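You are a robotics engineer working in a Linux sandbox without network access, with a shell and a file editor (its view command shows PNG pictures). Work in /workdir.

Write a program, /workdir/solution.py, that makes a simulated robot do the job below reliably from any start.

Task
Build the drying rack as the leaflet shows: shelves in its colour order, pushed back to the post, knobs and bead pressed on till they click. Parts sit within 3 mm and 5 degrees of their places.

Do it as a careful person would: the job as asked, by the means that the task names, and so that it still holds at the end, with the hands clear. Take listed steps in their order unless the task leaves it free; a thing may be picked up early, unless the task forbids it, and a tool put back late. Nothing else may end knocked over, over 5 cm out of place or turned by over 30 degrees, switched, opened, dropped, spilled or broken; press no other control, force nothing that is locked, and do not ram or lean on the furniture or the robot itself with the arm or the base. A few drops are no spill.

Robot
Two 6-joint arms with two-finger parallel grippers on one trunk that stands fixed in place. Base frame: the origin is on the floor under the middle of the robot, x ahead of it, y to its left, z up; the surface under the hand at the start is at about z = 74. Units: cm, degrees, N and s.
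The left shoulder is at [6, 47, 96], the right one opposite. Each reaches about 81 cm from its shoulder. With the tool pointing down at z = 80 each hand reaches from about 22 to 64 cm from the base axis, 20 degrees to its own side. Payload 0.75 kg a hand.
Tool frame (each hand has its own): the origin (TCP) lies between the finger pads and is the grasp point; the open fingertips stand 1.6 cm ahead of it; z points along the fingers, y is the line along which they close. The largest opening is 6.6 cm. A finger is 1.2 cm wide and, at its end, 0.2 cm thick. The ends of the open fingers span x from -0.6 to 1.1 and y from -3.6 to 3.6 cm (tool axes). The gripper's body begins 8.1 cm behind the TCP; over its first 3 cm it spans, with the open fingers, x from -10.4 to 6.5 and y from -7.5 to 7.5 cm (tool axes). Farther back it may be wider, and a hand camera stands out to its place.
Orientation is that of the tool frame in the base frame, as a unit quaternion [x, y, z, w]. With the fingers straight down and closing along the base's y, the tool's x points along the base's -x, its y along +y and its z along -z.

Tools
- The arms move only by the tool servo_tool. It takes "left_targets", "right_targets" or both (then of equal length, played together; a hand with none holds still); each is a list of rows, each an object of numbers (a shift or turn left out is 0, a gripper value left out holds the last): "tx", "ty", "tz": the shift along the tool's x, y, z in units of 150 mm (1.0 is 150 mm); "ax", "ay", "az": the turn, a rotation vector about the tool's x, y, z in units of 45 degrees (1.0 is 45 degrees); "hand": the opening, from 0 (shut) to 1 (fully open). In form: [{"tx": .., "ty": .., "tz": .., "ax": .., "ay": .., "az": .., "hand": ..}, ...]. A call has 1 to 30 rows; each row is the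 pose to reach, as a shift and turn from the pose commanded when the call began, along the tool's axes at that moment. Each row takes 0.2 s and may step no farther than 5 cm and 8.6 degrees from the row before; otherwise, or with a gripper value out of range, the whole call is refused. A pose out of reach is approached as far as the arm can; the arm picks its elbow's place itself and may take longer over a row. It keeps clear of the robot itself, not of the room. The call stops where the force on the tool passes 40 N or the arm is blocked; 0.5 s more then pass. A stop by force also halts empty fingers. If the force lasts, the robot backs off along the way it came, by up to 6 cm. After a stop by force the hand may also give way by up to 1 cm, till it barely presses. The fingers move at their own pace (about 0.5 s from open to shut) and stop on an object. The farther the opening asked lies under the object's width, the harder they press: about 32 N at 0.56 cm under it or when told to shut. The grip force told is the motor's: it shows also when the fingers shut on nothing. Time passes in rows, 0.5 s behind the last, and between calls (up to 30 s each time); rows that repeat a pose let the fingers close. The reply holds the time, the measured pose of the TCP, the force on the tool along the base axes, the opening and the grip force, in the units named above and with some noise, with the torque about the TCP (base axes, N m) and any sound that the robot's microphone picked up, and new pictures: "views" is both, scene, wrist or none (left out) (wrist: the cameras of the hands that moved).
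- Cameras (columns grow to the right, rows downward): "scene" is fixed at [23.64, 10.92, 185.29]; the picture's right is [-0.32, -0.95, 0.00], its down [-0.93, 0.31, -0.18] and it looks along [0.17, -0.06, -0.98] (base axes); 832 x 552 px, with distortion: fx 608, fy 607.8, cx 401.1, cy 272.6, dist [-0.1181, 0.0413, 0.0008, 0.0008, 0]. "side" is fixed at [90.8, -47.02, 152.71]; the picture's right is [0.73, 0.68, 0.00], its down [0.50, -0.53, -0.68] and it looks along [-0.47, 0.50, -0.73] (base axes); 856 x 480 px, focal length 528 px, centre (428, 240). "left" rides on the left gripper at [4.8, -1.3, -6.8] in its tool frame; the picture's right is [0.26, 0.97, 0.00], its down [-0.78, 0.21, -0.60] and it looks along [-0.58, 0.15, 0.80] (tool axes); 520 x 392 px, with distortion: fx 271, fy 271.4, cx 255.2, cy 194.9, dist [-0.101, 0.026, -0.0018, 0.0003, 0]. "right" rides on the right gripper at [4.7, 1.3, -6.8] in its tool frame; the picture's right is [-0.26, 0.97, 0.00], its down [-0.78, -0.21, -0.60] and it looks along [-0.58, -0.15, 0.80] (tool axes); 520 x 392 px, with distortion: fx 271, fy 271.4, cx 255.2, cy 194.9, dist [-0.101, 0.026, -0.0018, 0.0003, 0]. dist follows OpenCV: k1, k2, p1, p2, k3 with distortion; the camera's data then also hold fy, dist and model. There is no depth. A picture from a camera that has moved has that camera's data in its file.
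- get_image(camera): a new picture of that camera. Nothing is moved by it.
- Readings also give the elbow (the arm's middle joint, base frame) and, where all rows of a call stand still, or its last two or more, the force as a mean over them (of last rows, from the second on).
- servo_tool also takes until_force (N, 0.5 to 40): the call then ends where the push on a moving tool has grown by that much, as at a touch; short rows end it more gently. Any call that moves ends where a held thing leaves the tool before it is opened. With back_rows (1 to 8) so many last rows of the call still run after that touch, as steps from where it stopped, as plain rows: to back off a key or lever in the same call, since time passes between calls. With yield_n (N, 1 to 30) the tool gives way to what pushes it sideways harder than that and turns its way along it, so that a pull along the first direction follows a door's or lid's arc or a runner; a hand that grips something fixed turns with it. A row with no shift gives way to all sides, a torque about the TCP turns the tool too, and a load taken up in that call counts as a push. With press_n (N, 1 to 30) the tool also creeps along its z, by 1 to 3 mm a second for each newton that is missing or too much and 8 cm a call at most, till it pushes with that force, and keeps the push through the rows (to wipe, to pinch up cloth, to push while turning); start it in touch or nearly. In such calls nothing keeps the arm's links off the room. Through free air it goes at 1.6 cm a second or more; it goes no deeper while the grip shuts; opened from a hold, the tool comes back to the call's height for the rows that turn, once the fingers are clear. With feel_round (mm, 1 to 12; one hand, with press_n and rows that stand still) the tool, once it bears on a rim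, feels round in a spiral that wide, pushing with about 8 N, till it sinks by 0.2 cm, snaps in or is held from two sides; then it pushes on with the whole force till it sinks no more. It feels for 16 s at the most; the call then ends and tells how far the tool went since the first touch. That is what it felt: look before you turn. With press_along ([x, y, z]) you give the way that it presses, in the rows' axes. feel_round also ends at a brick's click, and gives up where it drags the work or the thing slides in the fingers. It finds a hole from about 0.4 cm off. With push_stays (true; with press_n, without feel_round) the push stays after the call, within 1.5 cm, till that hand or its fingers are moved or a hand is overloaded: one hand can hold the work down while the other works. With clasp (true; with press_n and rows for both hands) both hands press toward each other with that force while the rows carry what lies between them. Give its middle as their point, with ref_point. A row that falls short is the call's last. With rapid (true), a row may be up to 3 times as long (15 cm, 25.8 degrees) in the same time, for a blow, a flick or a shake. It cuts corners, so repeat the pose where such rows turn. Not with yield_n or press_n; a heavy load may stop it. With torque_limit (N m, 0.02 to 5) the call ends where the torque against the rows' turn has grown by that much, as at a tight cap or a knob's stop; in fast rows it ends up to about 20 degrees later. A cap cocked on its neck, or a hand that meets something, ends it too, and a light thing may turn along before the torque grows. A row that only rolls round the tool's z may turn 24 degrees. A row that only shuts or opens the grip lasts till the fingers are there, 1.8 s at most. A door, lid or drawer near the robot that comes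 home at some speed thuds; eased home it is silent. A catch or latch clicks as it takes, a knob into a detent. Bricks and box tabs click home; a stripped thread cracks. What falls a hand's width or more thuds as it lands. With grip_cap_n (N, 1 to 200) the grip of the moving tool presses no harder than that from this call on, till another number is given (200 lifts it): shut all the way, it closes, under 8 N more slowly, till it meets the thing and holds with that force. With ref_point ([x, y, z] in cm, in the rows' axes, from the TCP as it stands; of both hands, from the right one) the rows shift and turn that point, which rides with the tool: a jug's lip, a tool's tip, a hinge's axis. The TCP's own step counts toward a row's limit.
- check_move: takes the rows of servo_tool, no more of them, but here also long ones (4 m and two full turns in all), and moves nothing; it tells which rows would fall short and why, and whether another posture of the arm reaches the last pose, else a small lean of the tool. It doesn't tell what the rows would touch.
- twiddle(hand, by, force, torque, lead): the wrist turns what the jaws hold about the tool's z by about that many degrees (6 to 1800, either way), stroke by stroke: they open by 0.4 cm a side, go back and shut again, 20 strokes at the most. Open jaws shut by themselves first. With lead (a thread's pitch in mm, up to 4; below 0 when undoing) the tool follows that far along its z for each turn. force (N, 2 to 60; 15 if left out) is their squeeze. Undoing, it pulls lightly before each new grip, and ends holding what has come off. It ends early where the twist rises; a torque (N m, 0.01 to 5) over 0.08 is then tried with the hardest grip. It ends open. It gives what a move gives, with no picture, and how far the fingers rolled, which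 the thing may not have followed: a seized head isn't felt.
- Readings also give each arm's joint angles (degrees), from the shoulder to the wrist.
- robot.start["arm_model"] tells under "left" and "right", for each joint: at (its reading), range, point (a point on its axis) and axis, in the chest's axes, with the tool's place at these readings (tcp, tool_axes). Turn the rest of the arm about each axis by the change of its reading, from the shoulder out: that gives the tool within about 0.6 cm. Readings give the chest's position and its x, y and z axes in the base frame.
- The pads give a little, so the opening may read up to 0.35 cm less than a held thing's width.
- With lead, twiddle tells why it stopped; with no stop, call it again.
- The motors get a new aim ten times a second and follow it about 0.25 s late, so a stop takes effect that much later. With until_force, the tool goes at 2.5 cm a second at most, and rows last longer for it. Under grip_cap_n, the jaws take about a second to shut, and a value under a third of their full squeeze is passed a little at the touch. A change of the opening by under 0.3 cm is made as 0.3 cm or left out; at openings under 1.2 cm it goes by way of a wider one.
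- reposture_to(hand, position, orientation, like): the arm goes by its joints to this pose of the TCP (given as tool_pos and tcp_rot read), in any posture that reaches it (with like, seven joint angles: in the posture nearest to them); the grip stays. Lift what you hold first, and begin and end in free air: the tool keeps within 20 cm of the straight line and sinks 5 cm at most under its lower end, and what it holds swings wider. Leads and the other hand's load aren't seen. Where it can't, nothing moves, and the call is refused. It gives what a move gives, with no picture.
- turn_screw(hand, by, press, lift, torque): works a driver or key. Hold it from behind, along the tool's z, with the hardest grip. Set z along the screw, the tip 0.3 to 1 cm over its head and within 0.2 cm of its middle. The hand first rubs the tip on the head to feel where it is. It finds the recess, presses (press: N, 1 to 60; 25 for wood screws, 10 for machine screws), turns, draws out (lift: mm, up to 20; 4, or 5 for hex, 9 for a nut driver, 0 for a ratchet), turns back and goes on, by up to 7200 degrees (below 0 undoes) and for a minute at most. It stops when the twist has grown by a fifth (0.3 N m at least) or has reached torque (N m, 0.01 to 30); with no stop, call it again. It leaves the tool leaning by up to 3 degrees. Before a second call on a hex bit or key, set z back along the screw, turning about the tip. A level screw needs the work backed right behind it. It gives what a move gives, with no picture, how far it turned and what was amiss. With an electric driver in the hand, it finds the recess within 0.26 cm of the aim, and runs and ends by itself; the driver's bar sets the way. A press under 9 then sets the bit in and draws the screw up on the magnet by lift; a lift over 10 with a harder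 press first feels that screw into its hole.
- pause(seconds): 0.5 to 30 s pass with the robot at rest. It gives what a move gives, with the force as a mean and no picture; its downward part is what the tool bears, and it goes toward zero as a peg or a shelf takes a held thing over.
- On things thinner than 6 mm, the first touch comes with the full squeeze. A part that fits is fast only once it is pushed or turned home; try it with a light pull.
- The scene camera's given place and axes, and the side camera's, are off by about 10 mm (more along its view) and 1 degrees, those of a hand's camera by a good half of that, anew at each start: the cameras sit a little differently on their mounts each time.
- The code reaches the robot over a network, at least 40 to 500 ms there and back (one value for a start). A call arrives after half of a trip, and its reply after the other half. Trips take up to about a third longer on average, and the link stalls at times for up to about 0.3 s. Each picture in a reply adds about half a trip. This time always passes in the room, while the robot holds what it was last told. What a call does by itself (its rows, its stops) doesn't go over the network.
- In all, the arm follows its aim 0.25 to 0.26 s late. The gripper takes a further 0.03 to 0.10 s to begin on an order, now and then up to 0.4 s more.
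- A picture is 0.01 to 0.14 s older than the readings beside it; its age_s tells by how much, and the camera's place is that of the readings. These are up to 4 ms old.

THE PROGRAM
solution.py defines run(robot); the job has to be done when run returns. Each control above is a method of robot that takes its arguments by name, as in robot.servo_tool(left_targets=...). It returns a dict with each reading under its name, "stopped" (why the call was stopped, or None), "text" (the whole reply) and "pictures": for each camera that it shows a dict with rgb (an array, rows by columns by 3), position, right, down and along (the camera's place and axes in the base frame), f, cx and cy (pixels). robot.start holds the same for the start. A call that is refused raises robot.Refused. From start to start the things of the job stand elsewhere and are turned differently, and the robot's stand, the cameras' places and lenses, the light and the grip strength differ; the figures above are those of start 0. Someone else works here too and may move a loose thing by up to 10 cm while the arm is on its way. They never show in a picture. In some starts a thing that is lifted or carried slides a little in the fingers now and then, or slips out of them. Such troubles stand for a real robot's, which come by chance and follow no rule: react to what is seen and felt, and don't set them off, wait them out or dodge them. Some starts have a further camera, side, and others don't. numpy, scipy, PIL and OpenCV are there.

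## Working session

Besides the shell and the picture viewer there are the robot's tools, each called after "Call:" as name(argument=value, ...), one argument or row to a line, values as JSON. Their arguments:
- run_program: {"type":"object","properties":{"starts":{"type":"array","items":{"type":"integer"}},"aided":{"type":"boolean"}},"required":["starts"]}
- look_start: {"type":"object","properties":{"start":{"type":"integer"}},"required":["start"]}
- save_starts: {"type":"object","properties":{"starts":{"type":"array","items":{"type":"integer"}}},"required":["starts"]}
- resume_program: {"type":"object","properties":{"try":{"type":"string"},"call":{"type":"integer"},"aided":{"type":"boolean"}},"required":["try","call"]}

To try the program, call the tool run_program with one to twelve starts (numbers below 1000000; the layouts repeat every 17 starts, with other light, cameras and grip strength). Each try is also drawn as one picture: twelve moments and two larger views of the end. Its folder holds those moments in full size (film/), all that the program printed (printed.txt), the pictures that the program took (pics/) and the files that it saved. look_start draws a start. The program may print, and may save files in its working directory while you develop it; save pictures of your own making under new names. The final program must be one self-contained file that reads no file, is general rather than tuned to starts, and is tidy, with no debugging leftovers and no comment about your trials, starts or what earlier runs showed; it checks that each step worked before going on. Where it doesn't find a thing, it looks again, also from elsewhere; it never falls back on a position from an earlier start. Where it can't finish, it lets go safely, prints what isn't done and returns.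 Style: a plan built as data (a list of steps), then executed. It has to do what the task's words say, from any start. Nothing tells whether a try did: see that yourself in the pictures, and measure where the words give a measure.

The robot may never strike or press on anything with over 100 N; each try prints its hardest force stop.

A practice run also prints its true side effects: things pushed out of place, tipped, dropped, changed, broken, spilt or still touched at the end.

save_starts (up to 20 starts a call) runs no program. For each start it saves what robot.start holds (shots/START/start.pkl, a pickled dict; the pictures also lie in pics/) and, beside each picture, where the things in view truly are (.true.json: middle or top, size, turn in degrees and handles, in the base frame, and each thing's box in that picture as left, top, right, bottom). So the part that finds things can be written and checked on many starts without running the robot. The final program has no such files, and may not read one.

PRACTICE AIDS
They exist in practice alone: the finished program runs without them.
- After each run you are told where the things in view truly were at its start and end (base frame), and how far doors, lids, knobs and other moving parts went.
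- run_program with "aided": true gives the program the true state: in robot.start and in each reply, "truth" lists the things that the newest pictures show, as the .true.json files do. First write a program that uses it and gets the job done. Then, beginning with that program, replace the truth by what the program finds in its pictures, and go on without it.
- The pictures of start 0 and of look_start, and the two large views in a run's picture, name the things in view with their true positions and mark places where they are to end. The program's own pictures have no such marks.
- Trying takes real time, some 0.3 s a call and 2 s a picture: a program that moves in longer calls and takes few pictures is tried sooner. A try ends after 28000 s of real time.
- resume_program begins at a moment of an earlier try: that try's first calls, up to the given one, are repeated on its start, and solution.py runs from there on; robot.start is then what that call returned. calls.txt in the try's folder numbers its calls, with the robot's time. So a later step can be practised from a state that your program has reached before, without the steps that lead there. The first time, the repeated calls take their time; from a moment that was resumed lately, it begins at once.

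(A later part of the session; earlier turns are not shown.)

```bash
cd /workdir && sed -n 1,330p src/m_rack.py
```

```text
# ---------------------------------------------------------- building the rack

BRINK = 0.6
SWAY = 0.6
SAG = 0.08
STROKE = 1.1 * np.array([1, 1, 0.75, 0.55, 0.35, 0.16, 0])
PECKS = [(0, 0)] * 3 + [(r * math.cos(a), r * math.sin(a)) for r in (0.1, 0.18) for a in np.array([0, 2, 4, 1, 3, 5]) * np.pi / 3]
WIGGLE = [(r * math.cos(a), r * math.sin(a)) for r, a in zip(np.r_[np.linspace(0.08, 0.26, 14), 0.13, 0], np.arange(16) * 0.95)]
LOOSE = {"yoke": spread((0.7, 0.05, 0.5), (0.7, 1.5, 0.7)), "rod": spread((1.2, 0.1, 0.2), (0.7, 3, 0.7)),
         "shelf": spread((0.08, 1.0, 0.15), (3, 0.7, 0.7))}
NUDGED = {"base": spread((0.03, 0.03, 0.005), (0.03, 0.03, 0.15)), "yoke": spread((0.2, 0.02, 0.02), 0.1),
          "rod": spread((0.1, 0.02, 0.02), 0.1), "shelf": spread((0.03, 0.1, 0.03), (0.5, 0.1, 0.3))}


@dataclass
class Gate:
    """An opening that a part's nose has to find, so far short of the seat, and where it is checked on its way on.

    The opening is made of the edges within reach of a point of the parent.
    """
    short: float
    stops: tuple
    middle: tuple
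    reach: tuple


@dataclass
class Seat:
    """Where a part belongs: its pose on its parent, and the way along which its nose goes in.

    The other hand's camera looks at the sights, along the sight way. If the part ends short,
    it is pushed at its tail. What slides is held up, with its nose down.
    """
    parent: str
    pose: np.ndarray
    way: np.ndarray
    nose: tuple
    tail: tuple
    gates: list
    sights: list
    sight_way: tuple
    standoff: float = 3.0
    slides: bool = False

    def before(self, short):
        """The part's pose on its parent so far short of the seat."""
        T = moved(self.pose, -self.way * short)
        if self.slides and short > 0:
            nose = shift(*self.nose)
            T = moved(T, EZ * min(0.55, short * 0.5)) @ nose @ turn(EX, -min(6.0, short) * DEG) @ inv(nose)
        return T

    def shorts(self):
        first = self.gates[0].short
        return [0, first / 3, first / 1.5, first, first + self.standoff]


def panel_seat(side):
    x = side * SLOT_X
    return Seat("base", shift(x, SLOT_Y, 0), -EZ, (0, 0, -TENON), (0, 0, EAR_TOP),
                [Gate(TENON, (TENON - 0.5, -0.1), (x, SLOT_Y, 0), (0.8, 3.4, 0.1))],
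                [(x, -3.8, 0), (x, 2.2, 0), (x, -6.3, 3), (x, 4.7, 3), (x, -6.3, 9), (0, -7.6, 0)], (side * 0.7, 0.7, -0.6))


def shelf_seat(level):
    z = RAILS[level]
    return Seat("base", shift(0, POST_Y - POST[0] - SHELF_HALF, z), EY, (0, SHELF_HALF, 0), (0, TONGUE_END, 0.2),
                [Gate(11.4, (10.2, 7.5, 4, 1, -0.03), (0, -6.3, z + 1), (7, 1.5, 3))],
                [(x, y, z + 1.6) for y in (-6.6, -10) for x in (-5, 5)], (0, 0.6, -0.8), 1.6, True)


def knob_seat(colour):
    peg = PEG_TOP - SHELF_HIGH
    return Seat(colour + " shelf", shift(0, PEG_Y, SHELF_HIGH + KNOB[1]), -EZ, (0, 0, -KNOB[1]), (0, 0, KNOB[1]),
                [Gate(peg, (peg - 0.45,), (0, PEG_Y, 1), (2, 2, 2))],
                [(0, PEG_Y, PEG_TOP + 0.1), (-1.7, PEG_Y, 1), (1.7, PEG_Y, 1), (-4, -SHELF_HALF, 1), (4, -SHELF_HALF, 1)],
                (0, 0.5, -0.4), 2.2)


ROD_HIGH = EAR_HOLE - PANEL_TOP - PLATE
EARS = np.array([(x, y, EAR_TOP) for y in (-1.7, 1.7) for x in (-SLOT_X, SLOT_X)])
SEATS = {
    "left panel": panel_seat(-1),
    "right panel": panel_seat(1),
    "post": Seat("base", shift(0, POST_Y, -POST_DEPTH), -EZ, (0, 0, 0), (0, 0, POST[1]),
                 [Gate(POST_DEPTH, (POST_DEPTH - 0.45, 0.1), (0, POST_Y, 0), (1, 1, 0.1))],
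                 [(0, POST_Y, 0), (0, POST_Y, 3), (0, POST_Y, 7)], (0, 0.7, -0.7)),
    "yoke": Seat("base", shift(0, SLOT_Y, PANEL_TOP + PLATE), -EZ, (0, 0, -PLATE), (0, 0, PLATE),
                 [Gate(EAR_TOP - PANEL_TOP, (4.3, 3.2, 0), (0, SLOT_Y, EAR_TOP), (8, 2, 3.5))],
                 [*EARS + [0, SLOT_Y, -1.5], *[(x, -3.4, EAR_TOP + 1.2) for x in (-8, 0, 8)]], (0.3, 1, -0.35)),
    "rod": Seat("yoke", frame((-SLOT_X - PLATE, 0, ROD_HIGH), EX, EZ), EX, (0, 0, ROD_LENGTH), (0, 0, -ROD_HEAD),
                [Gate(ROD_LENGTH, (14.1, 13.0, 8.5, 4.2), (-SLOT_X, 0, ROD_HIGH), (1, 2, 2)),
                 Gate(ROD_LENGTH - 2 * SLOT_X, (1.9, 0.95, 0.1), (SLOT_X, 0, ROD_HIGH), (1, 2, 2))],
                [*[(x, -0.5, ROD_HIGH) for x in (-8.6, -10, -13, 0, 4)], *EARS - EZ * PANEL_TOP, (-8, -2.6, 0), (8, -2.6, 0)],
                (0.3, 0.9, -0.3), 2.5),
    "bead": Seat("rod", shift(z=ROD_LENGTH - ROD_TIP + BEAD[1]), -EZ, (0, 0, -BEAD[1]), (0, 0, BEAD[1]),
                 [Gate(ROD_TIP, (ROD_TIP - 0.45,), (0, 0, ROD_LENGTH), (0.6, 0.6, 1.6))],
                 [(0, 0, ROD_LENGTH + z) for z in (0.3, 1.5, -3)], (0.1, 0.9, -0.3), 2.5),
}
BETWEEN_HANDS = Boxes.of((-5, 5, -12, 12, EAR_TOP + 2, 45))


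class Builder(Seeker):
    """The steps of the leaflet."""

    def __init__(self, robot):
        super().__init__(robot)
        self.seats, self.colours, self.clicked = dict(SEATS), (), set()
        self.site, self.engaged = None, None

    def take_order(self):
        """Give each shelf the seat that the leaflet shows it in."""
        self.colours = self.read_leaflet()
        for level, colour in enumerate(self.colours):
            self.seats[colour + " shelf"], self.seats[colour + " knob"] = shelf_seat(level), knob_seat(colour)

    # The base

    def base_room(self, places):
        """How clear the base is of everything else on the table at each (x, y, yaw)."""
        others = [self.boxes(n) for n in self.things() if n != "base" and not self.belief.holder(n)]
        return KINDS["base"].boxes.at([self.base_at(p) for p in places]).room(Boxes.join(others))

    @staticmethod
    def base_at(place):
        return flat(place[0], place[1], TABLE + BASE[2], place[2])

    def in_rack(self, name, short=0.0):
        """The pose that a part is to have on the base."""
        return np.eye(4) if name == "base" else self.in_rack(self.seats[name].parent) @ self.seats[name].before(short)

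    def effort(self, base, limit):
        """How hard it is to build the rack on a base at this pose, reckoned up to a limit."""
        total = 0.0
        for name in ("post", "yoke", "right panel", "left panel", "rod", *[colour + " shelf" for colour in self.colours]):
            order = list(self.seats)
            done = ["base"] + order[:order.index(name)]
            rack = [KINDS[other].boxes.at(base @ self.in_rack(other)) for other in done]
            path = [base @ self.in_rack(name, d) for d in self.seats[name].shorts()[::2]]
            putting = self.options(name, path, more=rack, without=done)
            taking = self.options(name, lifted(self.belief.pose(name)), more=rack, without=done) if putting else {}
            ways = [taking[key][0] + putting[key][0] for key in taking if key in putting]
            if taking and name != "post" and "panel" not in name:
                ways.append(AWKWARD + sum(min(cost for cost, _ in found.values()) for found in (taking, putting)))
            total += min(ways, default=AWKWARD * (4 if putting else 8))
            if total > limit:
                break
        return total

    def best_site(self):
        """Where the rack is best built, with its front toward the robot."""
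        places = np.array([(x, y, FACING + a * DEG) for x in np.arange(42, 55, 1.5) for y in np.arange(-18, 18.1, 1.5)
                           for a in range(-32, 33, 8)])
        places = places[self.base_room(places) > 1.0]
        if not len(places):
            raise Trouble("there is no room for the base")
        x, y, yaw = places.T
        costs = ((x - 44) / 5) ** 2 + ((y - 1) / 8) ** 2 + ((yaw - FACING) / (25 * DEG)) ** 2
        best = (np.inf, None)
        for index in np.argsort(costs)[:150]:
            if costs[index] < best[0]:
                best = min(best, (costs[index] + self.effort(self.base_at(places[index]), best[0] - costs[index]), index))
        trace("note", "site cost %.1f" % best[0])
        return places[best[1]]

    def base_path(self, site):
        """Poses along which the base can slide and turn to the site."""
        T = self.belief.pose("base")
        start = np.r_[T[:2, 3], site[2] + wrap(yaw_of(T) - site[2])]
        middle = np.mean([self.belief.pose(hand + " board")[1, 3] for hand in SIDE])
        nodes = [start, site] + [np.array([x, middle + dy, yaw]) for x in np.arange(39, 55, 3.0)
                                 for dy in (-1.5, 0, 1.5) for yaw in (start[2], site[2])]
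        least = min(0.7, self.base_room([start])[0] - 0.1)

        def length(a, b):
            return norm((a - b) * [1, 1, 9]) + 0.5 + max(0, a[0] + b[0] - 88) * abs(a[2] - b[2])

        def between(a, b):
            count = int(norm((a - b) * [1, 1, 14]) / 1.2) + 1
            return [a + (b - a) * (k + 1) / count for k in range(count)]

        for need in (max(least, 0.7), least, least - 0.5):
            path = shortest_path([[length(a, b) for a in nodes] for b in nodes],
                                 lambda i, j: self.base_room(between(nodes[i], nodes[j])).min() >= need)
            if path:
                return [self.base_at(p) for i, j in zip(path, path[1:]) for p in between(nodes[i], nodes[j])]
        raise Trouble("there is no room to turn the base")

    def square_base(self, within=0.9):
        """Slide the base, by one of its slots, to where the rack is to stand."""
        if self.site is None or self.base_room([self.site])[0] < 0:
            self.site = self.best_site()
        trace("note", "site %s" % self.site)
        for _ in range(7):
            now = self.belief.pose("base")
            cm, angle = gap(now, self.base_at(self.site))
            if cm < within and angle < 4.4 * DEG * within:
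                return
            path, best, within = self.base_path(self.site), None, 0.9
            for hand in self.free_hands(now[:3, 3]):
                space = self.space(hand, 3.0, without=["base"], alone=True)
                for grip in KINDS["base"].grips:
                    tools = np.array([now] + path) @ grip.tool
                    postures, good = line_postures(hand, np.stack([backed(tools, HOVER), tools], 1).reshape(-1, 4, 4))
                    good = np.logical_and.accumulate(good & (space.room(postures) > 0))
                    count = good.sum() // 2 - 1
                    if count > 0:
                        worth = 10 * count / len(path) - grip.cost - 0.3 * strain(postures[good]).max()
                        if best is None or worth > best[0]:
                            best = worth, count, Hold("base", hand, grip, np.eye(4), np.eye(4))
            if best is None:
                raise Trouble("no hand can move the base")
            _, count, hold = best
            trace("note", "drag %s %d/%d cost %.2f" % (hold.hand, count, len(path), hold.grip.cost))
            self.drag(hold, path[:count])
        raise Trouble("the base did not come to its site")

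    def drag(self, hold, path):
        """Slide the base along a path. It may twist in the fingers, which are set square to it again to let go."""
        hand = hold.hand
        self.make_way(hand, [T @ hold.grip.tool for T in path[::4] + path[-1:]])
        self.take(hold)
        poses = [moved(T @ inv(self.belief.local["base"]), EZ * 0.1) for T in path]
        self.arms.run(hand, self.arms.readings(hand, poses), free=False)
        self.arms.line(hand, poses[-1], free=False)
        self.belief.loosen("base", self.eyes.in_fingers("base", spread(0.3, 6)))
        self.belief.attach("base", None)
        self.belief.assume(None, "base", path[-1], FLAT)
        self.eyes.look(hand, "base")
        self.arms.line(hand, self.belief.pose("base") @ hold.grip.tool, 0.4, free=False)
        self.let_go(hold)
        self.belief.loosen("base", spread((0.3, 0.3, 0.1), (1, 1, 3)))
        self.belief.assume(None, "base", path[-1], FLAT)
        self.arms.grip(hand, OPEN)
        if not self.eyes.look(hand, "base"):
            raise Missing("base")

    # Parts that go into a seat

    def seated(self, name, short=0.0):
        """The part's pose in the room when it is so far short of its seat."""
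        seat = self.seats[name]
        return self.belief.pose(seat.parent) @ seat.before(short)

    def way(self, name):
        seat = self.seats[name]
        return self.belief.pose(seat.parent)[:3, :3] @ seat.way

    def focus(self, hold, gate):
        """Have the eyes mind the part's nose, and the mouth that it has to find."""
        name, seat = hold.name, self.seats[hold.name]
        back = inv(self.in_rack(seat.parent))
        rack = {other: back @ self.in_rack(other) for other in self.eyes.members("base")}
        self.eyes.mind("mouth", seat.parent, rack, gate.middle, gate.reach, (0.1, 0.1, 0.05))
        self.eyes.mind("nose", name, {name: np.eye(4)}, apply(inv(hold.put), seat.nose), 3.5, 0.015)

    def nose(self, hold):
        """The part's nose in the tool's frame."""
        return apply(self.belief.pose("nose", hold.hand) @ inv(hold.put), self.seats[hold.name].nose)

    def tool_for(self, hold, short, aside=(0, 0)):
        """The tool's pose when the part is so far short of its seat, with its nose a little beside its way.

        A part that already runs through one opening is swung about it.
        """
        seat, way = self.seats[hold.name], self.way(hold.name)
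        T, step = self.belief.pose("mouth") @ seat.before(short), self.across(hold.name) @ aside
        depth = seat.gates[0].short - short
        if len(seat.gates) > 1 and depth > 4:
            pivot = apply(T, seat.nose) - way * depth
            T = pose(pivot, rot(np.cross(way, step) / depth)) @ pose(-pivot) @ T
        else:
            T = moved(T, step)
        return T @ hold.put @ inv(self.belief.pose("nose", hold.hand))

    def across(self, name):
        """Two directions across a part's way in; the second is upward if the way is level."""
        return frame((0, 0, 0), self.way(name), (0.1, 0.1, 1))[:3, :2]

    def is_level(self, name):
        return abs(self.way(name)[2]) < 0.5

    def sway(self, name):
        """How far the rack's top has given way to a part, beyond the play of its joints."""
        parent = self.seats[name].parent
        given = self.belief.pose(parent) - self.belief.pose("base") @ self.in_rack(parent)
        return max(0.0, self.way(name) @ given[:3, 3] - SWAY)

    def short(self, hold):
        """How far the part's nose is short of its seat."""
        return float(self.way(hold.name) @ self.arms.miss(hold.hand, self.tool_for(hold, 0), self.nose(hold)))

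    def fetch(self, name, hands=tuple(SIDE), more=()):
        """Take a part such that it can go into its seat; where one hold will not do, set it down in between."""
        def path():
            return [self.seated(name, d) for d in self.seats[name].shorts()]

        for hold in list(self.holds.values()):
            if hold.name == name and self.suit(hold, path(), more):
                return hold
            self.put_aside(hold)
        if name not in self.belief.local or (name in self.unexamined and not self.examine(name)):
            self.find(name)
        for _ in range(6):
            hold, spot = self.choose(name, path(), hands, more)
            stuck = self.placed(name)
            self.take(hold)
            (self.draw_out if stuck else self.lift)(hold)
            if spot is None:
                return hold
            self.set_down(hold, spot)
        raise Trouble("the %s cannot be taken as it has to be" % name)

    def draw_out(self, hold):
        """Draw a held part out of its seat along its own line, as it is."""
        name, seat, T = hold.name, self.seats[hold.name], self.belief.pose(hold.name)
        axis = T[:3, :3] @ (seat.way @ seat.pose[:3, :3])
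        out = seat.shorts()[-1] - self.way(name) @ (self.seated(name) - T)[:3, 3]
        goal = moved(self.arms.tool(hold.hand), -axis * np.sign(axis @ self.way(name)) * max(out, 0))
        self.arms.line(hold.hand, goal, 0.7, free=False)

    def bring(self, hold):
        """Carry the part before its seat, and tell which cameras look on."""
        name, hand, seat = hold.name, hold.hand, self.seats[hold.name]
        self.focus(hold, seat.gates[0])
        poses, cameras = [self.tool_for(hold, d) for d in seat.shorts()], [hand]
        parent, opening = self.belief.pose(seat.parent), self.arms.opening[hand]
        sweep = self.sweep(hand, poses + [backed(poses[0], HOVER), moved(poses[-1], EZ * 5)], opening + SPARE)
        loads = KINDS[name].boxes.at([T @ self.belief.local[name] for T in poses])
        way = self.belief.pose("base")[:3, :3] @ seat.sight_way
```

```bash
cd /workdir && sed -n 330,620p src/m_rack.py; cat src/n_job.py
```

```text
        way = self.belief.pose("base")[:3, :3] @ seat.sight_way
        if self.watch(OTHER[hand], apply(parent, seat.sights), 19, way, [sweep, loads], [self.sweep(hand, poses[3:4], opening)]):
            cameras.append(OTHER[hand])
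        else:
            self.make_way(hand, poses)
        if seat.slides:
            above = moved(poses[-1], EZ * max(0.0, PLATFORM + 3 - self.seated(name)[2, 3]))
            self.travel(hand, moved(above, -self.way(name) * 1.5))
            self.sight(hold, [hand], "base")
            self.arms.line(hand, moved(self.tool_for(hold, seat.shorts()[-1]), EZ * 1.5), 1.5)
        else:
            self.travel(hand, poses[-1])
        self.engaged = hold
        self.sight(hold, cameras, "base", details=["mouth"])
        return cameras

    def marks(self, name, *more):
        """The things that show where a part's seat is; they may have been nudged."""
        marks = list(dict.fromkeys([*more, self.seats[name].parent]))
        for mark in marks:
            self.belief.loosen(mark, NUDGED[mark.split()[-1]])
        return marks

    def sight(self, hold, cameras, *more, details=()):
        """See how the part lies to its seat."""
        name = hold.name
        marks = self.marks(name, *more)
        details = [*details, *["nose"] * bool(KINDS[name].shape.radius > 7 and name != "yoke" and "shelf" not in name)]
        self.belief.loosen(name, self.eyes.in_fingers(name, spread((0.015, 0.005, 0.015), (0.1, 0.3, 0.1))))
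        seen = set().union(*[self.eyes.look(camera, *marks, name, *details) for camera in cameras])
        trace("nose", self, hold)
        if name not in seen:
            raise Trouble("the %s cannot be seen in the fingers" % name)
        if "base" in more and marks[-1] not in seen:
            raise Missing(marks[-1] if "base" in seen else "base")

    def along(self, hold, shorts, aside=(0, 0), free=False):
        """Take the part through points of its way in."""
        poses, way = [self.tool_for(hold, d, aside) for d in shorts], self.way(hold.name)
        point = self.nose(hold) if self.is_level(hold.name) else None
        path = self.arms.readings(hold.hand, poses, point, None if self.seats[hold.name].slides else way)
        self.arms.run(hold.hand, path, free=free)

    def wiggle(self, hold, aside, turned):
        """Move the nose about where it is held up, pressing lightly."""
        way, nose, middle = self.way(hold.name), self.nose(hold), self.tool_for(hold, self.short(hold), aside)
        poses = moved(middle, np.array(WIGGLE) @ about(2, turned)[:2, :2] @ self.across(hold.name).T)
        path = self.arms.readings(hold.hand, poses, nose, way)
        self.arms.run(hold.hand, path + self.arms.strained(hold.hand, path[0], nose, way * 1.6), free=False)

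    def aim(self, hold, gate, aside, cameras):
        """Draw the nose back and bring it to the brink of an opening, until it is seen to stand before it."""
        for _ in range(3):
            back = np.arange(self.short(hold), gate.short + BRINK + STROKE[0], 0.7)[1:]
            self.along(hold, np.r_[back, gate.short + BRINK + STROKE], aside, free=True)
            self.sight(hold, cameras)
            miss = self.arms.miss(hold.hand, self.tool_for(hold, self.short(hold), aside), self.nose(hold))
            if norm(miss) < 0.25 and self.short(hold) > gate.short + 0.1:
                break

    def advance(self, hold, gate, short, aside, cameras):
        """Take the part on along its way in; False if something holds it up."""
        for attempt, over in enumerate((0, 0.15, 0.4, 0.7)):
            before = self.short(hold)
            inside = before < gate.short - 0.35
            self.along(hold, np.linspace(before, short - over * inside, 6 if before - short < 1.5 else 9)[1:], aside)
            trace("nose", self, hold)
            if self.short(hold) < short + 0.25 or self.is_level(hold.name):
                self.sight(hold, cameras)
            if self.short(hold) < short + 0.25:
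                return True
            if attempt or abs(self.short(hold) - gate.short) < 0.2 or self.sway(hold.name) > 0.4:
                self.wiggle(hold, aside, 2.4 * attempt)
                trace("note", "wiggled")
                self.sight(hold, cameras)
                if self.short(hold) < short + 0.25:
                    return True
                if self.short(hold) > gate.short - (0.35 if attempt else 0.1) or self.sway(hold.name) > 0.6:
                    return False
        return self.short(hold) < short + 0.6

    def insert(self, hold, cameras):
        """Take the part in by sight; where its nose meets a rim, it is drawn back and tried a little aside."""
        for number, gate in enumerate(self.seats[hold.name].gates):
            if number:
                self.focus(hold, gate)
                self.sight(hold, cameras, details=["mouth"])
            for aside in np.array(PECKS) + (0, SAG * self.is_level(hold.name)):
                trace("note", "peck %s %.1f %s mouth %s" % (hold.name, gate.short, aside, self.belief.local["mouth"][:3, 3]))
                self.aim(hold, gate, aside, cameras)
                if all(self.advance(hold, gate, short, aside, cameras) for short in gate.stops):
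                    break
            else:
                raise Trouble("the %s does not go in" % hold.name)
        if self.sway(hold.name) > 0.2:
            self.along(hold, self.short(hold) + np.linspace(0, min(self.sway(hold.name) + 0.2, 1.0), 6)[1:])
            self.sight(hold, cameras)

    def leave(self, hold, cameras):
        """Let go of a part in its seat, and see how it sits."""
        name, self.engaged = hold.name, None
        self.belief.local[name] = self.belief.local[name] @ inv(hold.put)
        self.let_go(hold, self.seats[name].parent)
        self.eyes.slack[name] = LOOSE.get(name.split()[-1], spread(0.05 + 0.7 * np.abs(self.seats[name].way), 1.5))
        self.inspect(name, cameras)

    def inspect(self, name, cameras, enough=all):
        """See how a part sits in its seat. Of a small one it is the click that tells."""
        seat = self.seats[name]
        marks = self.marks(name)
        self.belief.loosen(name, spread(0.03 + 0.3 * np.abs(seat.way), 0.5))
        seen = [name in self.eyes.look(camera, *marks, name) for camera in cameras]
        trace("seat", name, offset(seat.pose, self.belief.local[name]))
        if not enough(seen) and not is_small(name):
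            raise Missing(name)

    def guesses(self, camera, view, name):
        """A part that was left in its seat may also be anywhere along its way in."""
        found = super().guesses(camera, view, name)
        if self.placed(name) and not is_small(name):
            way, droop = self.way(name), np.cross(EZ, self.way(name)) * 6 * DEG
            for short in np.arange(0, self.seats[name].gates[0].short, 1.0):
                found += [(0.5, nudge(self.seated(name), np.r_[-way * short, droop * k]))
                          for k in ((-1, 0, 1) if self.is_level(name) else (0,))]
        return found

    def find(self, name):
        """Look for a thing; a part that is still on its way in stays with its parent."""
        placed = self.placed(name)
        super().find(name)
        if placed:
            seat, d = self.seats[name], offset(self.seated(name), self.belief.pose(name))
            if norm(np.cross(self.way(name), d[:3])) < 2 and norm(d[3:]) < 15 * DEG:
                self.belief.attach(name, seat.parent)
                if not self.stuck(name):
                    self.belief.assume(seat.parent, name, seat.pose, spread(0.1 + 50 * np.abs(seat.way), 1.5))

    def lack(self, name):
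        """How far a part that has been let go is short of its seat."""
        seat = self.seats[name]
        return float(seat.way @ (seat.pose - self.belief.local[name])[:3, 3])

    def push_home(self, name, left=0.0):
        """Push a part on with the fingertips until it is no more than a little short of its seat."""
        seat = self.seats[name]
        for extra in (0, 0.2, 0.5, 0.9):
            if self.lack(name) < 0.15 + left:
                return
            depth = self.lack(name) - left
            hand, _ = self.touch(name, seat.tail, self.way(name), depth=depth + extra)
            self.draw_back(hand, self.way(name))
            self.belief.local[name] = moved(self.belief.local[name], seat.way * depth)
            self.inspect(name, [hand])
        if self.lack(name) > 0.28:
            raise Trouble("the %s does not go home" % name)

    def placed(self, name):
        return name in self.seats and self.belief.parent.get(name) == self.seats[name].parent

    def stuck(self, name):
        """Whether a part that has been let go is too far out to be pushed home."""
        gates = self.seats[name].gates
        return self.lack(name) > (gates[0].short - 0.4 if len(gates) == 1 else gates[-1].short - 1.2)

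    def fit(self, name):
        """Take a part and put it into its seat."""
        if not any(map(self.placed, self.seats)):
            self.square_base(2.5)
        if not self.placed(name) or self.stuck(name):
            hold = self.fetch(name)
            cameras = self.bring(hold)
            self.insert(hold, cameras)
            self.leave(hold, cameras)
        self.push_home(name, 0.1)

    # Parts that click on

    def press(self, name, points, most, course=None):
        """Press a part on harder and harder until there is a click.

        Of the points that ride with the tools, the first presses and goes along the course; a second one holds against it.
        """
        arms, way, first = self.arms, self.way(name), next(iter(points))
        course = way if course is None else course
        goals = {hand: arms.tool(hand) for hand in points}
        trims = {hand: np.zeros(6) for hand in points}
        aims = {hand: self.belief.joints[hand] for hand in points}
        start, clicks, sunk = goals[first], arms.clicks, 0.0
        for newtons in np.arange(2, most + 1, 2):
            paths = {}
            goals[first] = moved(start, course * sunk / (course @ way))
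            for hand, point in points.items():
                trims[hand] += 0.6 * offset(arms.tool(hand), goals[hand])
                aim = arms.readings(hand, [nudge(goals[hand], trims[hand])], point)[0]
                aim = aim + arms.strained(hand, aim, point, way * newtons * (1 if hand == first else -1))
                paths[hand], aims[hand] = list(np.linspace(aims[hand], aim, 4)[1:]), aim
            reply = arms.play(paths, free=False)
            sunk = -way @ arms.miss(first, start, points[first])
            trace("press", self, sunk, newtons, goals)
            if arms.clicks > clicks or sunk > (2.6 if len(points) == 1 else 1.4) or any(
                    norm(reply[hand + "_contact_force"]) > 35 for hand in points):
                break
        arms.play({hand: list(np.linspace(aims[hand], self.belief.joints[hand], 7)[1:]) for hand in points}, free=False)

    def clicks_home(self, name, action):
        """Do something to a part that is not yet fast, and note whether it has clicked."""
        clicks = self.arms.clicks
        try:
            if name not in self.clicked:
                action()
        finally:
            if self.arms.clicks > clicks:
                self.clicked.add(name)

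    def fit_bead(self):
        """Press the bead onto the rod, whose head the left hand holds against it."""
        apart, way = [BETWEEN_HANDS.at(self.belief.pose("base"))], self.way("bead")

        def put_on():
            hold = None if self.placed("bead") else self.fetch("bead", ["right"], apart)
            if hold:
                self.aim(hold, self.seats["bead"].gates[0], (0, 0), self.bring(hold))
            depth = self.lack("rod") - 0.15
            points = dict([self.touch("rod", self.seats["rod"].tail, -way, ["left"], apart, depth)])
            self.belief.local["rod"] = moved(self.belief.local["rod"], self.seats["rod"].way * max(depth, 0))
            clicks = self.arms.clicks
            if hold:
                self.insert(hold, ["right"])
                self.press("bead", {"right": self.nose(hold), **points}, 4)
                self.leave(hold, ["right"])
            if self.arms.clicks == clicks:
                self.press("bead", dict([self.touch("bead", self.seats["bead"].tail, way, ["right"], apart), *points.items()]), 30)
                self.draw_back("right", way)
            self.draw_back("left", -way)
            self.inspect("rod", ["left"])

        self.fit("rod")
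        self.clicks_home("bead", put_on)
        if "bead" not in self.clicked:
            raise Trouble("the bead has not clicked")
        self.push_home("rod", 0.1)

    def fit_shelf(self, level):
        self.fit(self.colours[level] + " shelf")

    def fit_knob(self, level):
        """Press a knob onto its shelf, which tips forward under it and is pushed back to the post afterwards."""
        name, shelf = self.colours[level] + " knob", self.colours[level] + " shelf"

        def put_on():
            hold = self.fetch(name)
            cameras = self.bring(hold)
            self.insert(hold, cameras)
            self.press(name, {hold.hand: self.nose(hold)}, 14)
            self.sight(hold, cameras)
            self.leave(hold, cameras)
            self.inspect(shelf, cameras)

        def press_top():
            way = self.way(name)
            hand, tip = self.touch(name, self.seats[name].tail, way)
            self.press(name, {hand: tip}, 30, way - 0.45 * self.way(shelf))
            self.draw_back(hand, way)
            self.inspect(shelf, [hand])

        self.fit(shelf)
        if not self.placed(name):
            self.clicks_home(name, put_on)
        self.clicks_home(name, press_top)
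        self.push_home(shelf)
        if name not in self.clicked:
            raise Trouble("the %s has not clicked" % name)

    # The finished rack

    def check(self):
        """Look the rack over, and push home what has shifted."""
        sliding = ["rod"] + [colour + " shelf" for colour in self.colours]
        base, cameras = self.belief.pose("base"), []
        for hand, side in SIDE.items():
            sights = [(-side * x, y, z) for x, y, z in ((1.7, -11, 2), (1.7, -11, 12), (7.5, -1, 18), (5, -6, 6))]
            if self.watch(hand, apply(base, sights), 22, base[:3, :3] @ (side, 0.7, -0.5)):
                self.eyes.look(hand, *self.marks("rod", "base"))
                cameras.append(hand)
        if not cameras:
            raise Trouble("no camera can see the rack")
        for name in sliding:
            self.inspect(name, cameras, any)
        for name in sliding:
            self.push_home(name, 0.1 * (name == "rod"))
# ------------------------------------------------------------------- the job

ATTEMPTS = 8


class Worker(Builder):
    """Carries out steps, and after a trouble gets to where the step can be tried again."""

    def perform(self, step):
        """Try a step until it is done; the last trouble is returned if it cannot be."""
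        trouble, self.latest = None, None
        for attempt in range(ATTEMPTS):
            try:
                if trouble:
                    self.recover(trouble, attempt)
                step.action(self, *step.arguments)
                return None
            except Trouble as new:
                trouble = new
                print("%s: %s" % (step.text, trouble))
                trace("trouble", trouble)
        return trouble

    def recover(self, trouble, attempt):
        """Free the hands, and find again what has fallen or been moved. Every other time, start with a new hold."""
        if isinstance(trouble, Missing):
            self.lost.add(trouble.name)
        elif self.latest and attempt > 1:
            self.failed.append(self.latest)
        if attempt > 2:
            self.clutter = Boxes.of()
        for hand in self.free_hands(np.zeros(3)):
            self.retreat(hand)
        for hold in list(self.holds.values()):
            self.rescue(hold, attempt % 2 == 0 or bool(self.lost - {"base"}))
        if self.lost:
            self.lost.update(self.review())
        for name in sorted(self.lost, key=lambda name: (name not in BOARDS, name != "base")):
            self.find(name)
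            self.lost.remove(name)

    def retreat(self, hand):
        """Draw an empty hand back from whatever it is close to."""
        if self.space(hand, self.arms.opening[hand]).room([self.arms.posture(hand)])[0] < 1.0:
            self.arms.grip(hand, self.arms.opening[hand] + 0.6)
            self.arms.line(hand, backed(self.arms.tool(hand), HOVER * 0.75), 1.0, free=False)
        self.arms.grip(hand, OPEN)

    def rescue(self, hold, put_down):
        """See what has become of a held thing, draw it out of its seat, and put it down if that is wanted."""
        name, hand, belief = hold.name, hold.hand, self.belief
        gone = self.arms.grip(hand, 0) < min(0.5, hold.grip.width - 0.4)
        if gone or name == "base":
            inside = self.engaged and self.short(hold) < self.seats[name].gates[0].short
            self.engaged = None
            self.let_go(hold, self.seats[name].parent if inside else None)
            self.arms.grip(hand, OPEN)
            self.lost.add(name)
            return
        if self.engaged:
            self.engaged = None
            self.draw_out(hold)
        belief.loosen(name, self.eyes.in_fingers(name, SLIPPED * 2))
        if not self.eyes.look(hand, name) or put_down:
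            self.put_aside(hold)

    def give_up(self):
        """Let go safely, and take the hands away."""
        for action in [lambda hold=hold: self.rescue(hold, True) for hold in self.holds.values()] + [
                lambda hand=hand: self.retreat(hand) for hand in SIDE] + [self.stand_aside]:
            try:
                action()
            except Trouble as trouble:
                print("while letting go: %s" % trouble)


@dataclass
class Step:
    text: str
    action: object
    arguments: tuple = ()


PLAN = [
    Step("look over the table", Worker.survey),
    Step("read the leaflet", Worker.take_order),
    Step("set the base straight", Worker.square_base),
    *[Step("fit the " + name, Worker.fit, (name,)) for name in ("left panel", "right panel", "post", "yoke", "rod")],
    Step("press the bead on", Worker.fit_bead),
    *[step for level in range(len(RAILS)) for step in (Step("slide shelf %d in" % (level + 1), Worker.fit_shelf, (level,)),
                                                       Step("press knob %d on" % (level + 1), Worker.fit_knob, (level,)))],
    Step("check the rack", Worker.check),
    Step("take the hands away", Worker.stand_aside),
]


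def run(robot):
    worker = Worker(robot)
    for number, step in enumerate(PLAN):
        if worker.perform(step):
            worker.give_up()
            print("Not done: " + "; ".join(left.text for left in PLAN[number:]))
            return
    print("The rack is built.")
```

```bash
cd /workdir && cat src/l_seek.py src/i_eyes.py
```

```text
# ------------------------------------------------------- looking for things

LOOKOUTS = [(x, y * side, TABLE) for y in (14, 44) for x in (40, 60) for side in SIDE.values()]
GUESSED = spread((0.4, 0.4, 0.6), (3, 3, 2.5))
LIES = [np.eye(3)] + [about(2, yaw * DEG) @ about(0, tilt * DEG) for tilt, step in ((22, 60), (90, 15))
                      for yaw in range(0, 360 if tilt < 90 else 180, step)]


class Seeker(Hands):
    """Finds things: at the start, and when they have been moved or have fallen."""

    def __init__(self, robot):
        super().__init__(robot)
        self.overhead = [camera for camera in ("scene", "side") if camera in robot.start["pictures"]]
        self.decoys, self.lost, self.unexamined = [], set(), set()

    def free_hands(self, point):
        """The hands that hold nothing, the nearest to a point first."""
        return sorted((hand for hand in SIDE if not self.held(hand)), key=lambda hand: norm(point - shoulder(hand)))

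    def stand_aside(self):
        for hand in self.free_hands(np.zeros(3)):
            self.rest(hand, ASIDE)

    def approach(self, points, far, way=None):
        """Bring some hand's camera to where it sees the points, and tell which."""
        for hand in self.free_hands(np.reshape(points, (-1, 3)).mean(0)):
            self.make_way(hand, [pose(np.reshape(points, (-1, 3)).mean(0) + EZ * far / 2, UPSIDE_DOWN[:3, :3])])
            if self.watch(hand, points, far, way):
                return hand
        return None

    def pictures(self, *places):
        """Pictures to search: from above with the arms aside, then from the hands, over some places and all about."""
        for camera in self.overhead * 2:
            self.stand_aside()
            yield camera, self.eyes.picture(camera)
        for place in (*places, *LOOKOUTS):
            hand = self.approach(np.array(place), 28, -EZ)
            if hand:
                yield hand, self.eyes.picture(hand)

    def guesses(self, camera, view, name):
        """Where a picture may show a thing that lies about: how likely each pose is, and the pose."""
        eye, kind = self.belief.pose(camera + " camera"), KINDS[name]
        if name == "leaflet":
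            return [(1.0, sweep_leaflet(view, eye))]
        if name in BOARDS:
            found = sweep_outline(view, eye, name, np.eye(4), (FACING - 0.5, FACING + 0.5), 6)
            return [(score, moved(T, EZ * TABLE)) for score, T in found if T[1, 3] * SIDE[name.split()[0]] > 0]
        if is_small(name):
            found = sweep_colour(view, eye, name, 8)
        else:
            flip = shift(*kind.shape.centre) @ turn(EX if name == "rod" else EZ, np.pi) @ shift(*-kind.shape.centre)
            found = [(score, T @ other) for rest in kind.rests for score, T in sweep_outline(view, eye, name, rest, (0, 2 * np.pi), 4)
                     for other in ([np.eye(4), flip] if name in ("base", "rod") else [np.eye(4)])]
            if name in HOLDERS:
                found.append((0.4, moved(self.belief.pose(HOLDERS[name][0]) @ HOLDERS[name][1], -EZ * (TABLE + BOARD))))
        others = Boxes.join(self.boxes(n) for n in self.things() if n not in BOARDS and not self.belief.rides(n, name)
                            and (not is_small(name) or n == "leaflet" or n.split()[0] == name.split()[0]))
        kept = []
        for score, T in found:
            place = apply(T, kind.shape.centre) * [1, 1, 0]
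            place[2] = self.ground(place)
            if not others.hides(eye[:3, 3], place[None], 0.3 * is_small(name))[0]:
                score -= 0.5 * sum(norm((place - decoy)[:2]) < 2.0 for other, decoy in self.decoys if other == name)
                kept.append((score - 0.5 * self.clutter.hides(eye[:3, 3], place[None], 2.0)[0], moved(T, EZ * place[2])))
        return kept

    def spot(self, camera, view, name, least=0.15):
        """Search a picture for a thing, and take it into the belief if it is there."""
        belief, eye = self.belief, camera + " camera"
        found, back = self.guesses(camera, view, name), inv(belief.pose(eye))
        if not is_small(name):
            axes, (shape, screens) = twice(back[:3, :3]), self.eyes.model(camera, name)
            cov = axes @ GUESSED @ axes.T * (6 if name == "leaflet" else 1)
            found += [(0.4, belief.pose(name))] if name in belief.local else []
            fits = [(score, fit_shape(view, shape, back @ T, cov, screens)) for score, T in found]
            found = [(score * 0.5 + match.support - 0.65, belief.pose(eye) @ match.pose) for score, match in fits
                     if match is not None and match.support > SURE and len(match.points) > 30 and score > 0.15]
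        score, T = max(found, key=lambda item: item[0], default=(-np.inf, None))
        trace("spot", camera, name, sorted([round(float(s), 2) for s, _ in found])[::-1][:3], T)
        if score < least * is_small(name):
            return False
        belief.put(name, back @ T, spread(0.5, 1) if is_small(name) else spread(1.0, 2), eye)
        belief.attach(name, None)
        if name in ("base", "leaflet", *BOARDS):
            level = flat(*T[:2, 3], TABLE + KINDS[name].rests[0][2, 3], yaw_of(T))
            belief.assume(None, name, level, FLAT * (25 if name == "leaflet" else 1))
        elif "shelf" in name and T[2, 3] < TABLE + 2:
            belief.assume(None, name, flat(*T[:2, 3], self.ground(T[:3, 3]), yaw_of(T)), spread((50, 50, 0.08), (1, 1, 500)))
        if is_small(name):
            self.unexamined.add(name)
        else:
            self.eyes.see(camera, view, name)
        return True

    def find(self, name):
        """Look for a thing until it is found, first where it last was."""
        last = [apply(self.belief.pose(name), KINDS[name].shape.centre)[:2].tolist() + [TABLE]] if name in self.belief.local else []
        for camera, view in self.pictures(*last):
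            if self.spot(camera, view, name) and (not is_small(name) or self.examine(name)):
                return
        raise Trouble("the %s cannot be found" % name)

    def survey(self):
        """See where everything is. Knobs that are hidden now are looked for when their turn comes."""
        belief = self.belief
        self.stand_aside()
        view = self.eyes.picture("scene")
        hidden = [name for name in (*BOARDS, "leaflet", "base", *[colour + " shelf" for colour in COLOURS])
                  if not self.spot("scene", view, name)]
        for name in hidden:
            self.find(name)
        for name, (board, T) in HOLDERS.items():
            belief.put(name, T, spread((0.15, 0.15, 0.05), (0.5, 0.5, 1.5)), board)
            belief.attach(name, None)
        for name in HOLDERS:
            if not is_small(name) and self.eyes.see("scene", view, name) is False:
                belief.loosen(name, SHIFTED)
        self.note_clutter(view)
        for colour in COLOURS:
            self.spot("scene", view, colour + " knob", 0.55)
        self.fixed = [FURNITURE]
        for hand in SIDE:
            if self.watch(hand, apply(belief.pose("base"), KINDS["base"].shape.corners[::3]), 26):
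                self.eyes.look(hand, "base", hand + " board")
            self.rest(hand)

    def review(self):
        """The loose things that a picture from above shows to be gone from their places."""
        self.stand_aside()
        view = self.eyes.picture("scene")
        return [name for name in self.things() if self.belief.parent[name] is None and name != "leaflet"
                and not is_small(name) and "panel" not in name and self.eyes.see("scene", view, name) is False]

    def note_clutter(self, view):
        """Mind what else lies on the table, beyond the boards."""
        eye = self.belief.pose("scene camera")
        places = clutter_in(view, eye)
        left, right = [self.belief.pose(board)[1, 3] for board in BOARDS]
        known = Boxes.join([self.boxes(name) for name in self.things()] + [self.arm(hand) for hand in SIDE])
        places = places[~known.hides(eye[:3, 3], places, 2.0) & (np.abs(places[:, 0] - 55) < 26)
                        & ((places[:, 1] > left + BOARD_HALF[0] + 2) | (places[:, 1] < right - BOARD_HALF[0] - 2))]
        self.clutter = Boxes.of(*[(x - 2, x + 2, y - 2, y + 2, TABLE, TABLE + 9) for x, y, _ in places])

    def read_leaflet(self):
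        """The colours of the shelves from the lowest up."""
        for camera in (*self.overhead, *SIDE):
            if camera in SIDE:
                T = self.belief.pose("leaflet") @ LEANING
                self.rest(OTHER[camera])
                self.watch(camera, apply(T, ICONS), 32, -T[:3, 2])
            view = self.eyes.picture(camera)
            if self.eyes.see(camera, view, "leaflet"):
                order = colour_order(view, self.belief.pose("leaflet", camera + " camera"))
                if order:
                    return order
        raise Trouble("the leaflet cannot be read")

    def close_up(self, name, way):
        """Look at a small round part from near by: for each way that it may lie, how well that fits, and the fit."""
        belief, middle = self.belief, self.belief.pose(name)[:3, 3]
        hand = self.approach(middle + np.array([(0, 0, 0.9), (1, 0, 0), (-1, 0, 0), (0, 1, 0), (0, -1, 0)]), 16, way)
        if not hand:
            return None
        view, eye = self.eyes.picture(hand), hand + " camera"
        self.eyes.see(hand, view, min(BOARDS, key=lambda board: norm(belief.pose(board)[:3, 3] - middle)))
        spots = [T[:3, 3] + EZ * TABLE for score, T in sweep_colour(view, belief.pose(eye), name, 4) if score > 0.2]
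        middle = min(spots, key=lambda spot: norm(spot - middle), default=None)
        if middle is None or norm(middle - belief.pose(name)[:3, 3]) > 5:
            return None
        back, screens = inv(belief.pose(eye)), self.eyes.screens(hand, [name])
        sight = middle + EZ * 0.4 - belief.pose(eye)[:3, 3]
        middle = middle + EZ * 0.4 + sight / sight[2] * (self.ground(middle) - TABLE - 0.3)
        fits = [fit_shape(view, KINDS[name].shape, back @ pose(middle, R), spread(0.3, 5), screens, 2) for R in LIES]
        scores = np.array([(m.support - 0.004 * m.cost + overlap(view, name, m.pose)) / 2 if m else 0 for m in fits])
        trace("note", "fits %s" % scores)
        return (hand, view, scores, fits) if scores.max() > 0.62 else None

    def examine(self, name):
        """See how a small round part lies and at which end its hole is; False if it is not there."""
        belief, looks, way = self.belief, [], -EZ
        axes = np.array(LIES)[:, :, 2]
        for attempt in range(4):
            look = self.close_up(name, way)
            if not look and not looks:
                self.decoys.append((name, belief.pose(name)[:3, 3]))
                return False
            looks += [look] if look else []
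            scores = np.sum([scores for _, _, scores, _ in looks], axis=0) + 0.04 * (axes[:, 2] > 0.99)
            best = scores.argmax()
            slants = [unit(inv(fits[best].pose)[:3, 3])[2] if fits[best] else 0 for *_, fits in looks]
            clearest = np.abs(slants).argmax()
            _, view, _, fits = looks[clearest]
            flip = UPSIDE_DOWN if hole_shows(view, name, fits[best].pose) == (slants[clearest] > 0) else np.eye(4)
            if look and look[3][best]:
                hand, view, _, fits = look
                belief.put(name, fits[best].pose @ flip, spread(0.4, 5), hand + " camera")
                belief.attach(name, None)
                self.settle(name)
                self.eyes.see(hand, view, name)
            lead = scores[best] - scores[np.abs(axes @ axes[best]) < 0.75].max()
            trace("note", "lie %d lead %.2f slant %.2f" % (best, lead, slants[clearest]))
            if abs(slants[clearest]) > 0.55 and lead > 0.05:
                break
            outward = unit((belief.pose(name)[:3, 3] - shoulder(looks[0][0])) * [1, 1, 0])
            level = axes[best] * np.sign(axes[best] @ outward) if axes[best][2] < 0.5 else outward
            way = 3 * unit(level * (-1) ** attempt - 0.8 * EZ)
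        self.unexamined.discard(name)
        self.clutter = self.clutter[np.linalg.norm(self.clutter.centres[:, :2] - belief.pose(name)[:2, 3], axis=1) > 4.5]
        return True

    def settle(self, name):
        """Take it that a small round part lies on the table or a board, unless it is seen well above them."""
        T = self.belief.pose(name)
        upright = abs(T[2, 2]) > 0.7
        rest = self.ground(T[:3, 3]) + KINDS[name].shape.corners[:, 2 if upright else 0].max()
        if T[2, 3] < rest + 1.3:
            level = frame(np.r_[T[:2, 3], rest], EZ * np.sign(T[2, 2]) if upright else T[:3, 2] * [1, 1, 0], T[:3, 1] + 1e-6)
            tilted = gap(T, level)[1] > 12 * DEG
            self.belief.assume(None, name, level, spread((50, 50, 0.3), (8, 8, 500)) if tilted else spread((50, 50, 0.15), (2, 2, 500)))
# ------------------------------------------------------------------- seeing

SURE, FAINT = 0.5, 0.38
SHIFTED = spread((0.7, 0.7, 0.15), (2, 2, 7))
SLIPPED = spread((0.9, 0.05, 1.1), (1.5, 8, 1.5))


class Eyes:
    """Fits the things' shapes to pictures and tells the belief."""

    def __init__(self, robot, belief, arms):
        self.robot, self.belief, self.arms = robot, belief, arms
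        self.to_tool, self.details, self.slack = {}, {}, {}
        for camera, picture in robot.start["pictures"].items():
            if camera in SIDE:
                self.to_tool[camera] = inv(camera_pose(picture)) @ tool_of(robot.start, camera)
                mount = find_mount(camera, [(View(picture), arms.opening[camera])])[0]
                belief.put(camera + " camera", mount, spread((0.03, 0.03, 0.06), 0.25), camera)
            else:
                T = camera_pose(picture)
                axes = twice(T[:3, :3])
                belief.put(camera + " camera", T, axes @ spread((1.0, 1.0, 1.8), 1.0) @ axes.T)

    def picture(self, camera):
        reply = self.robot.get_image(camera=camera)
        picture = reply["pictures"][camera]
        self.arms.listen(reply)
        if camera in SIDE:
            self.arms.read_tool(camera, camera_pose(picture) @ self.to_tool[camera], self.belief.joints[camera])
        return View(picture)

    def screens(self, camera, members):
        """What may stand between a camera and some things."""
        belief, found = self.belief, []
        back = inv(belief.pose(camera + " camera"))
        for hand in SIDE:
            if hand == camera:
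                found += finger_screens(belief.local[hand + " camera"], self.arms.opening[hand])
            else:
                found.append((arm_boxes(hand, self.arms.posture(hand), self.arms.opening[hand]), back, 0.1))
        return found + [(kind.shape, back @ belief.pose(other), -0.04) for other, kind in KINDS.items()
                        if other in belief.local and other not in (*members, *BOARDS)]

    def members(self, name):
        """The thing and all that is joined to it, with their poses on it."""
        return {other: np.eye(4) if other == name else self.belief.pose(other, name)
                for other in KINDS if self.belief.rides(other, name)}

    def model(self, camera, name):
        """The edges of a thing with all that is joined to it, or of a detail, and what may hide them from a camera."""
        members, *within = self.details.get(name) or [self.members(name)]
        return Group([(KINDS[other].shape, T) for other, T in members.items()], *within), self.screens(camera, members)

    def mind(self, detail, name, members, middle, reach, cm):
        """Make a frame of the edges within reach of a point of a thing; they may lie so many cm off their place."""
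        self.details[detail] = members, middle, reach
        self.belief.put(detail, np.eye(4), spread(cm, 0.001), name)

    def in_fingers(self, name, cov):
        """The covariance of a held thing's pose that comes of its moving about the fingertips."""
        arm = lever(self.belief.local[name][:3, 3] - FINGERTIP)
        return arm @ cov @ arm.T

    def look(self, camera, *names):
        """Take a picture, and tell which of the things it shows where they are thought to be, or near there."""
        view = self.picture(camera)
        return {name for name in names if self.see(camera, view, name)}

    def see(self, camera, view, name):
        """True if the thing is found, False if it is missing, None if too little of it can be seen."""
        belief, eye = self.belief, camera + " camera"
        prior, doubt = belief.pose(name, eye), belief.doubt(name, eye)
        axes = twice(belief.pose(belief.parent[name], eye)[:3, :3])
        held = belief.parent[name] in SIDE
        slack = self.in_fingers(name, SLIPPED) if held else self.slack.get(name, SHIFTED)
        (shape, screens), within = self.model(camera, name), name in self.details
        cov = doubt + spread(0.06, 0.2 if within else 0.5)
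        match = fit_shape(view, shape, prior, cov, screens)
        if match is None:
            return None
        bold = not within and belief.holder(name) in (None, camera) and len(match.points) > 35
        if bold and match.support < SURE + (0.25 if held else 0.12):
            wide = doubt + axes @ slack @ axes.T
            other = fit_shape(view, shape, prior, wide, screens)
            if other is not None and other.support > match.support + 0.08 and len(other.points) > 30:
                match, cov = other, wide
        noise, back = self.noise(view, match), twice(match.pose[:3, :3].T)
        seen = belief.likeness(name, eye, back @ noise @ back.T)
        damp = np.linalg.inv(np.eye(6) + match.information @ noise * 0.16)
        information, doubt = damp @ match.information, belief.doubt(seen, eye)
        pull = damp @ ((match.information + np.linalg.inv(cov)) @ offset(prior, match.pose)
                       - match.information @ offset(prior, belief.pose(seen, eye)))
        surprise = pull @ np.linalg.lstsq(information + information @ doubt @ information, pull, rcond=1e-9)[0]
        trace("see", camera, name, view, match, prior, surprise)
        if match.support < (FAINT if surprise < 25 else SURE if bold else np.inf):
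            return False
        if surprise > 25:
            belief.loosen(name, slack)
        belief.learn(eye, seen, information, pull)
        return True

    @staticmethod
    def noise(view, match):
        """How far off a match may be because a picture shows edges a little beside the shape's."""
        middle = match.points.mean(0)
        far, sight = norm(middle), unit(middle)
        aside = match.points - np.outer(match.points @ sight, sight)
        _, sizes, ways = np.linalg.svd(aside / np.sqrt(len(aside)), full_matrices=False)
        size = match.points.std(0).sum() * 0.8
        wide, thin = (0.012 + 0.25 * far / view.focal[0]) / np.clip([size, 1.8 * sizes[1]], 0.2, size)
        axes = lever(match.pose[:3, 3] - middle) @ twice(frame((0, 0, 0), sight, ways[0])[:3, :3])
        across = 0.008 + 0.0006 * far
        return axes @ spread((across, across, far * (thin + 0.001)), 0.08 + 0.6 * np.array([thin, thin, wide]) / DEG) @ axes.T


def trace(*what):
    pass
```

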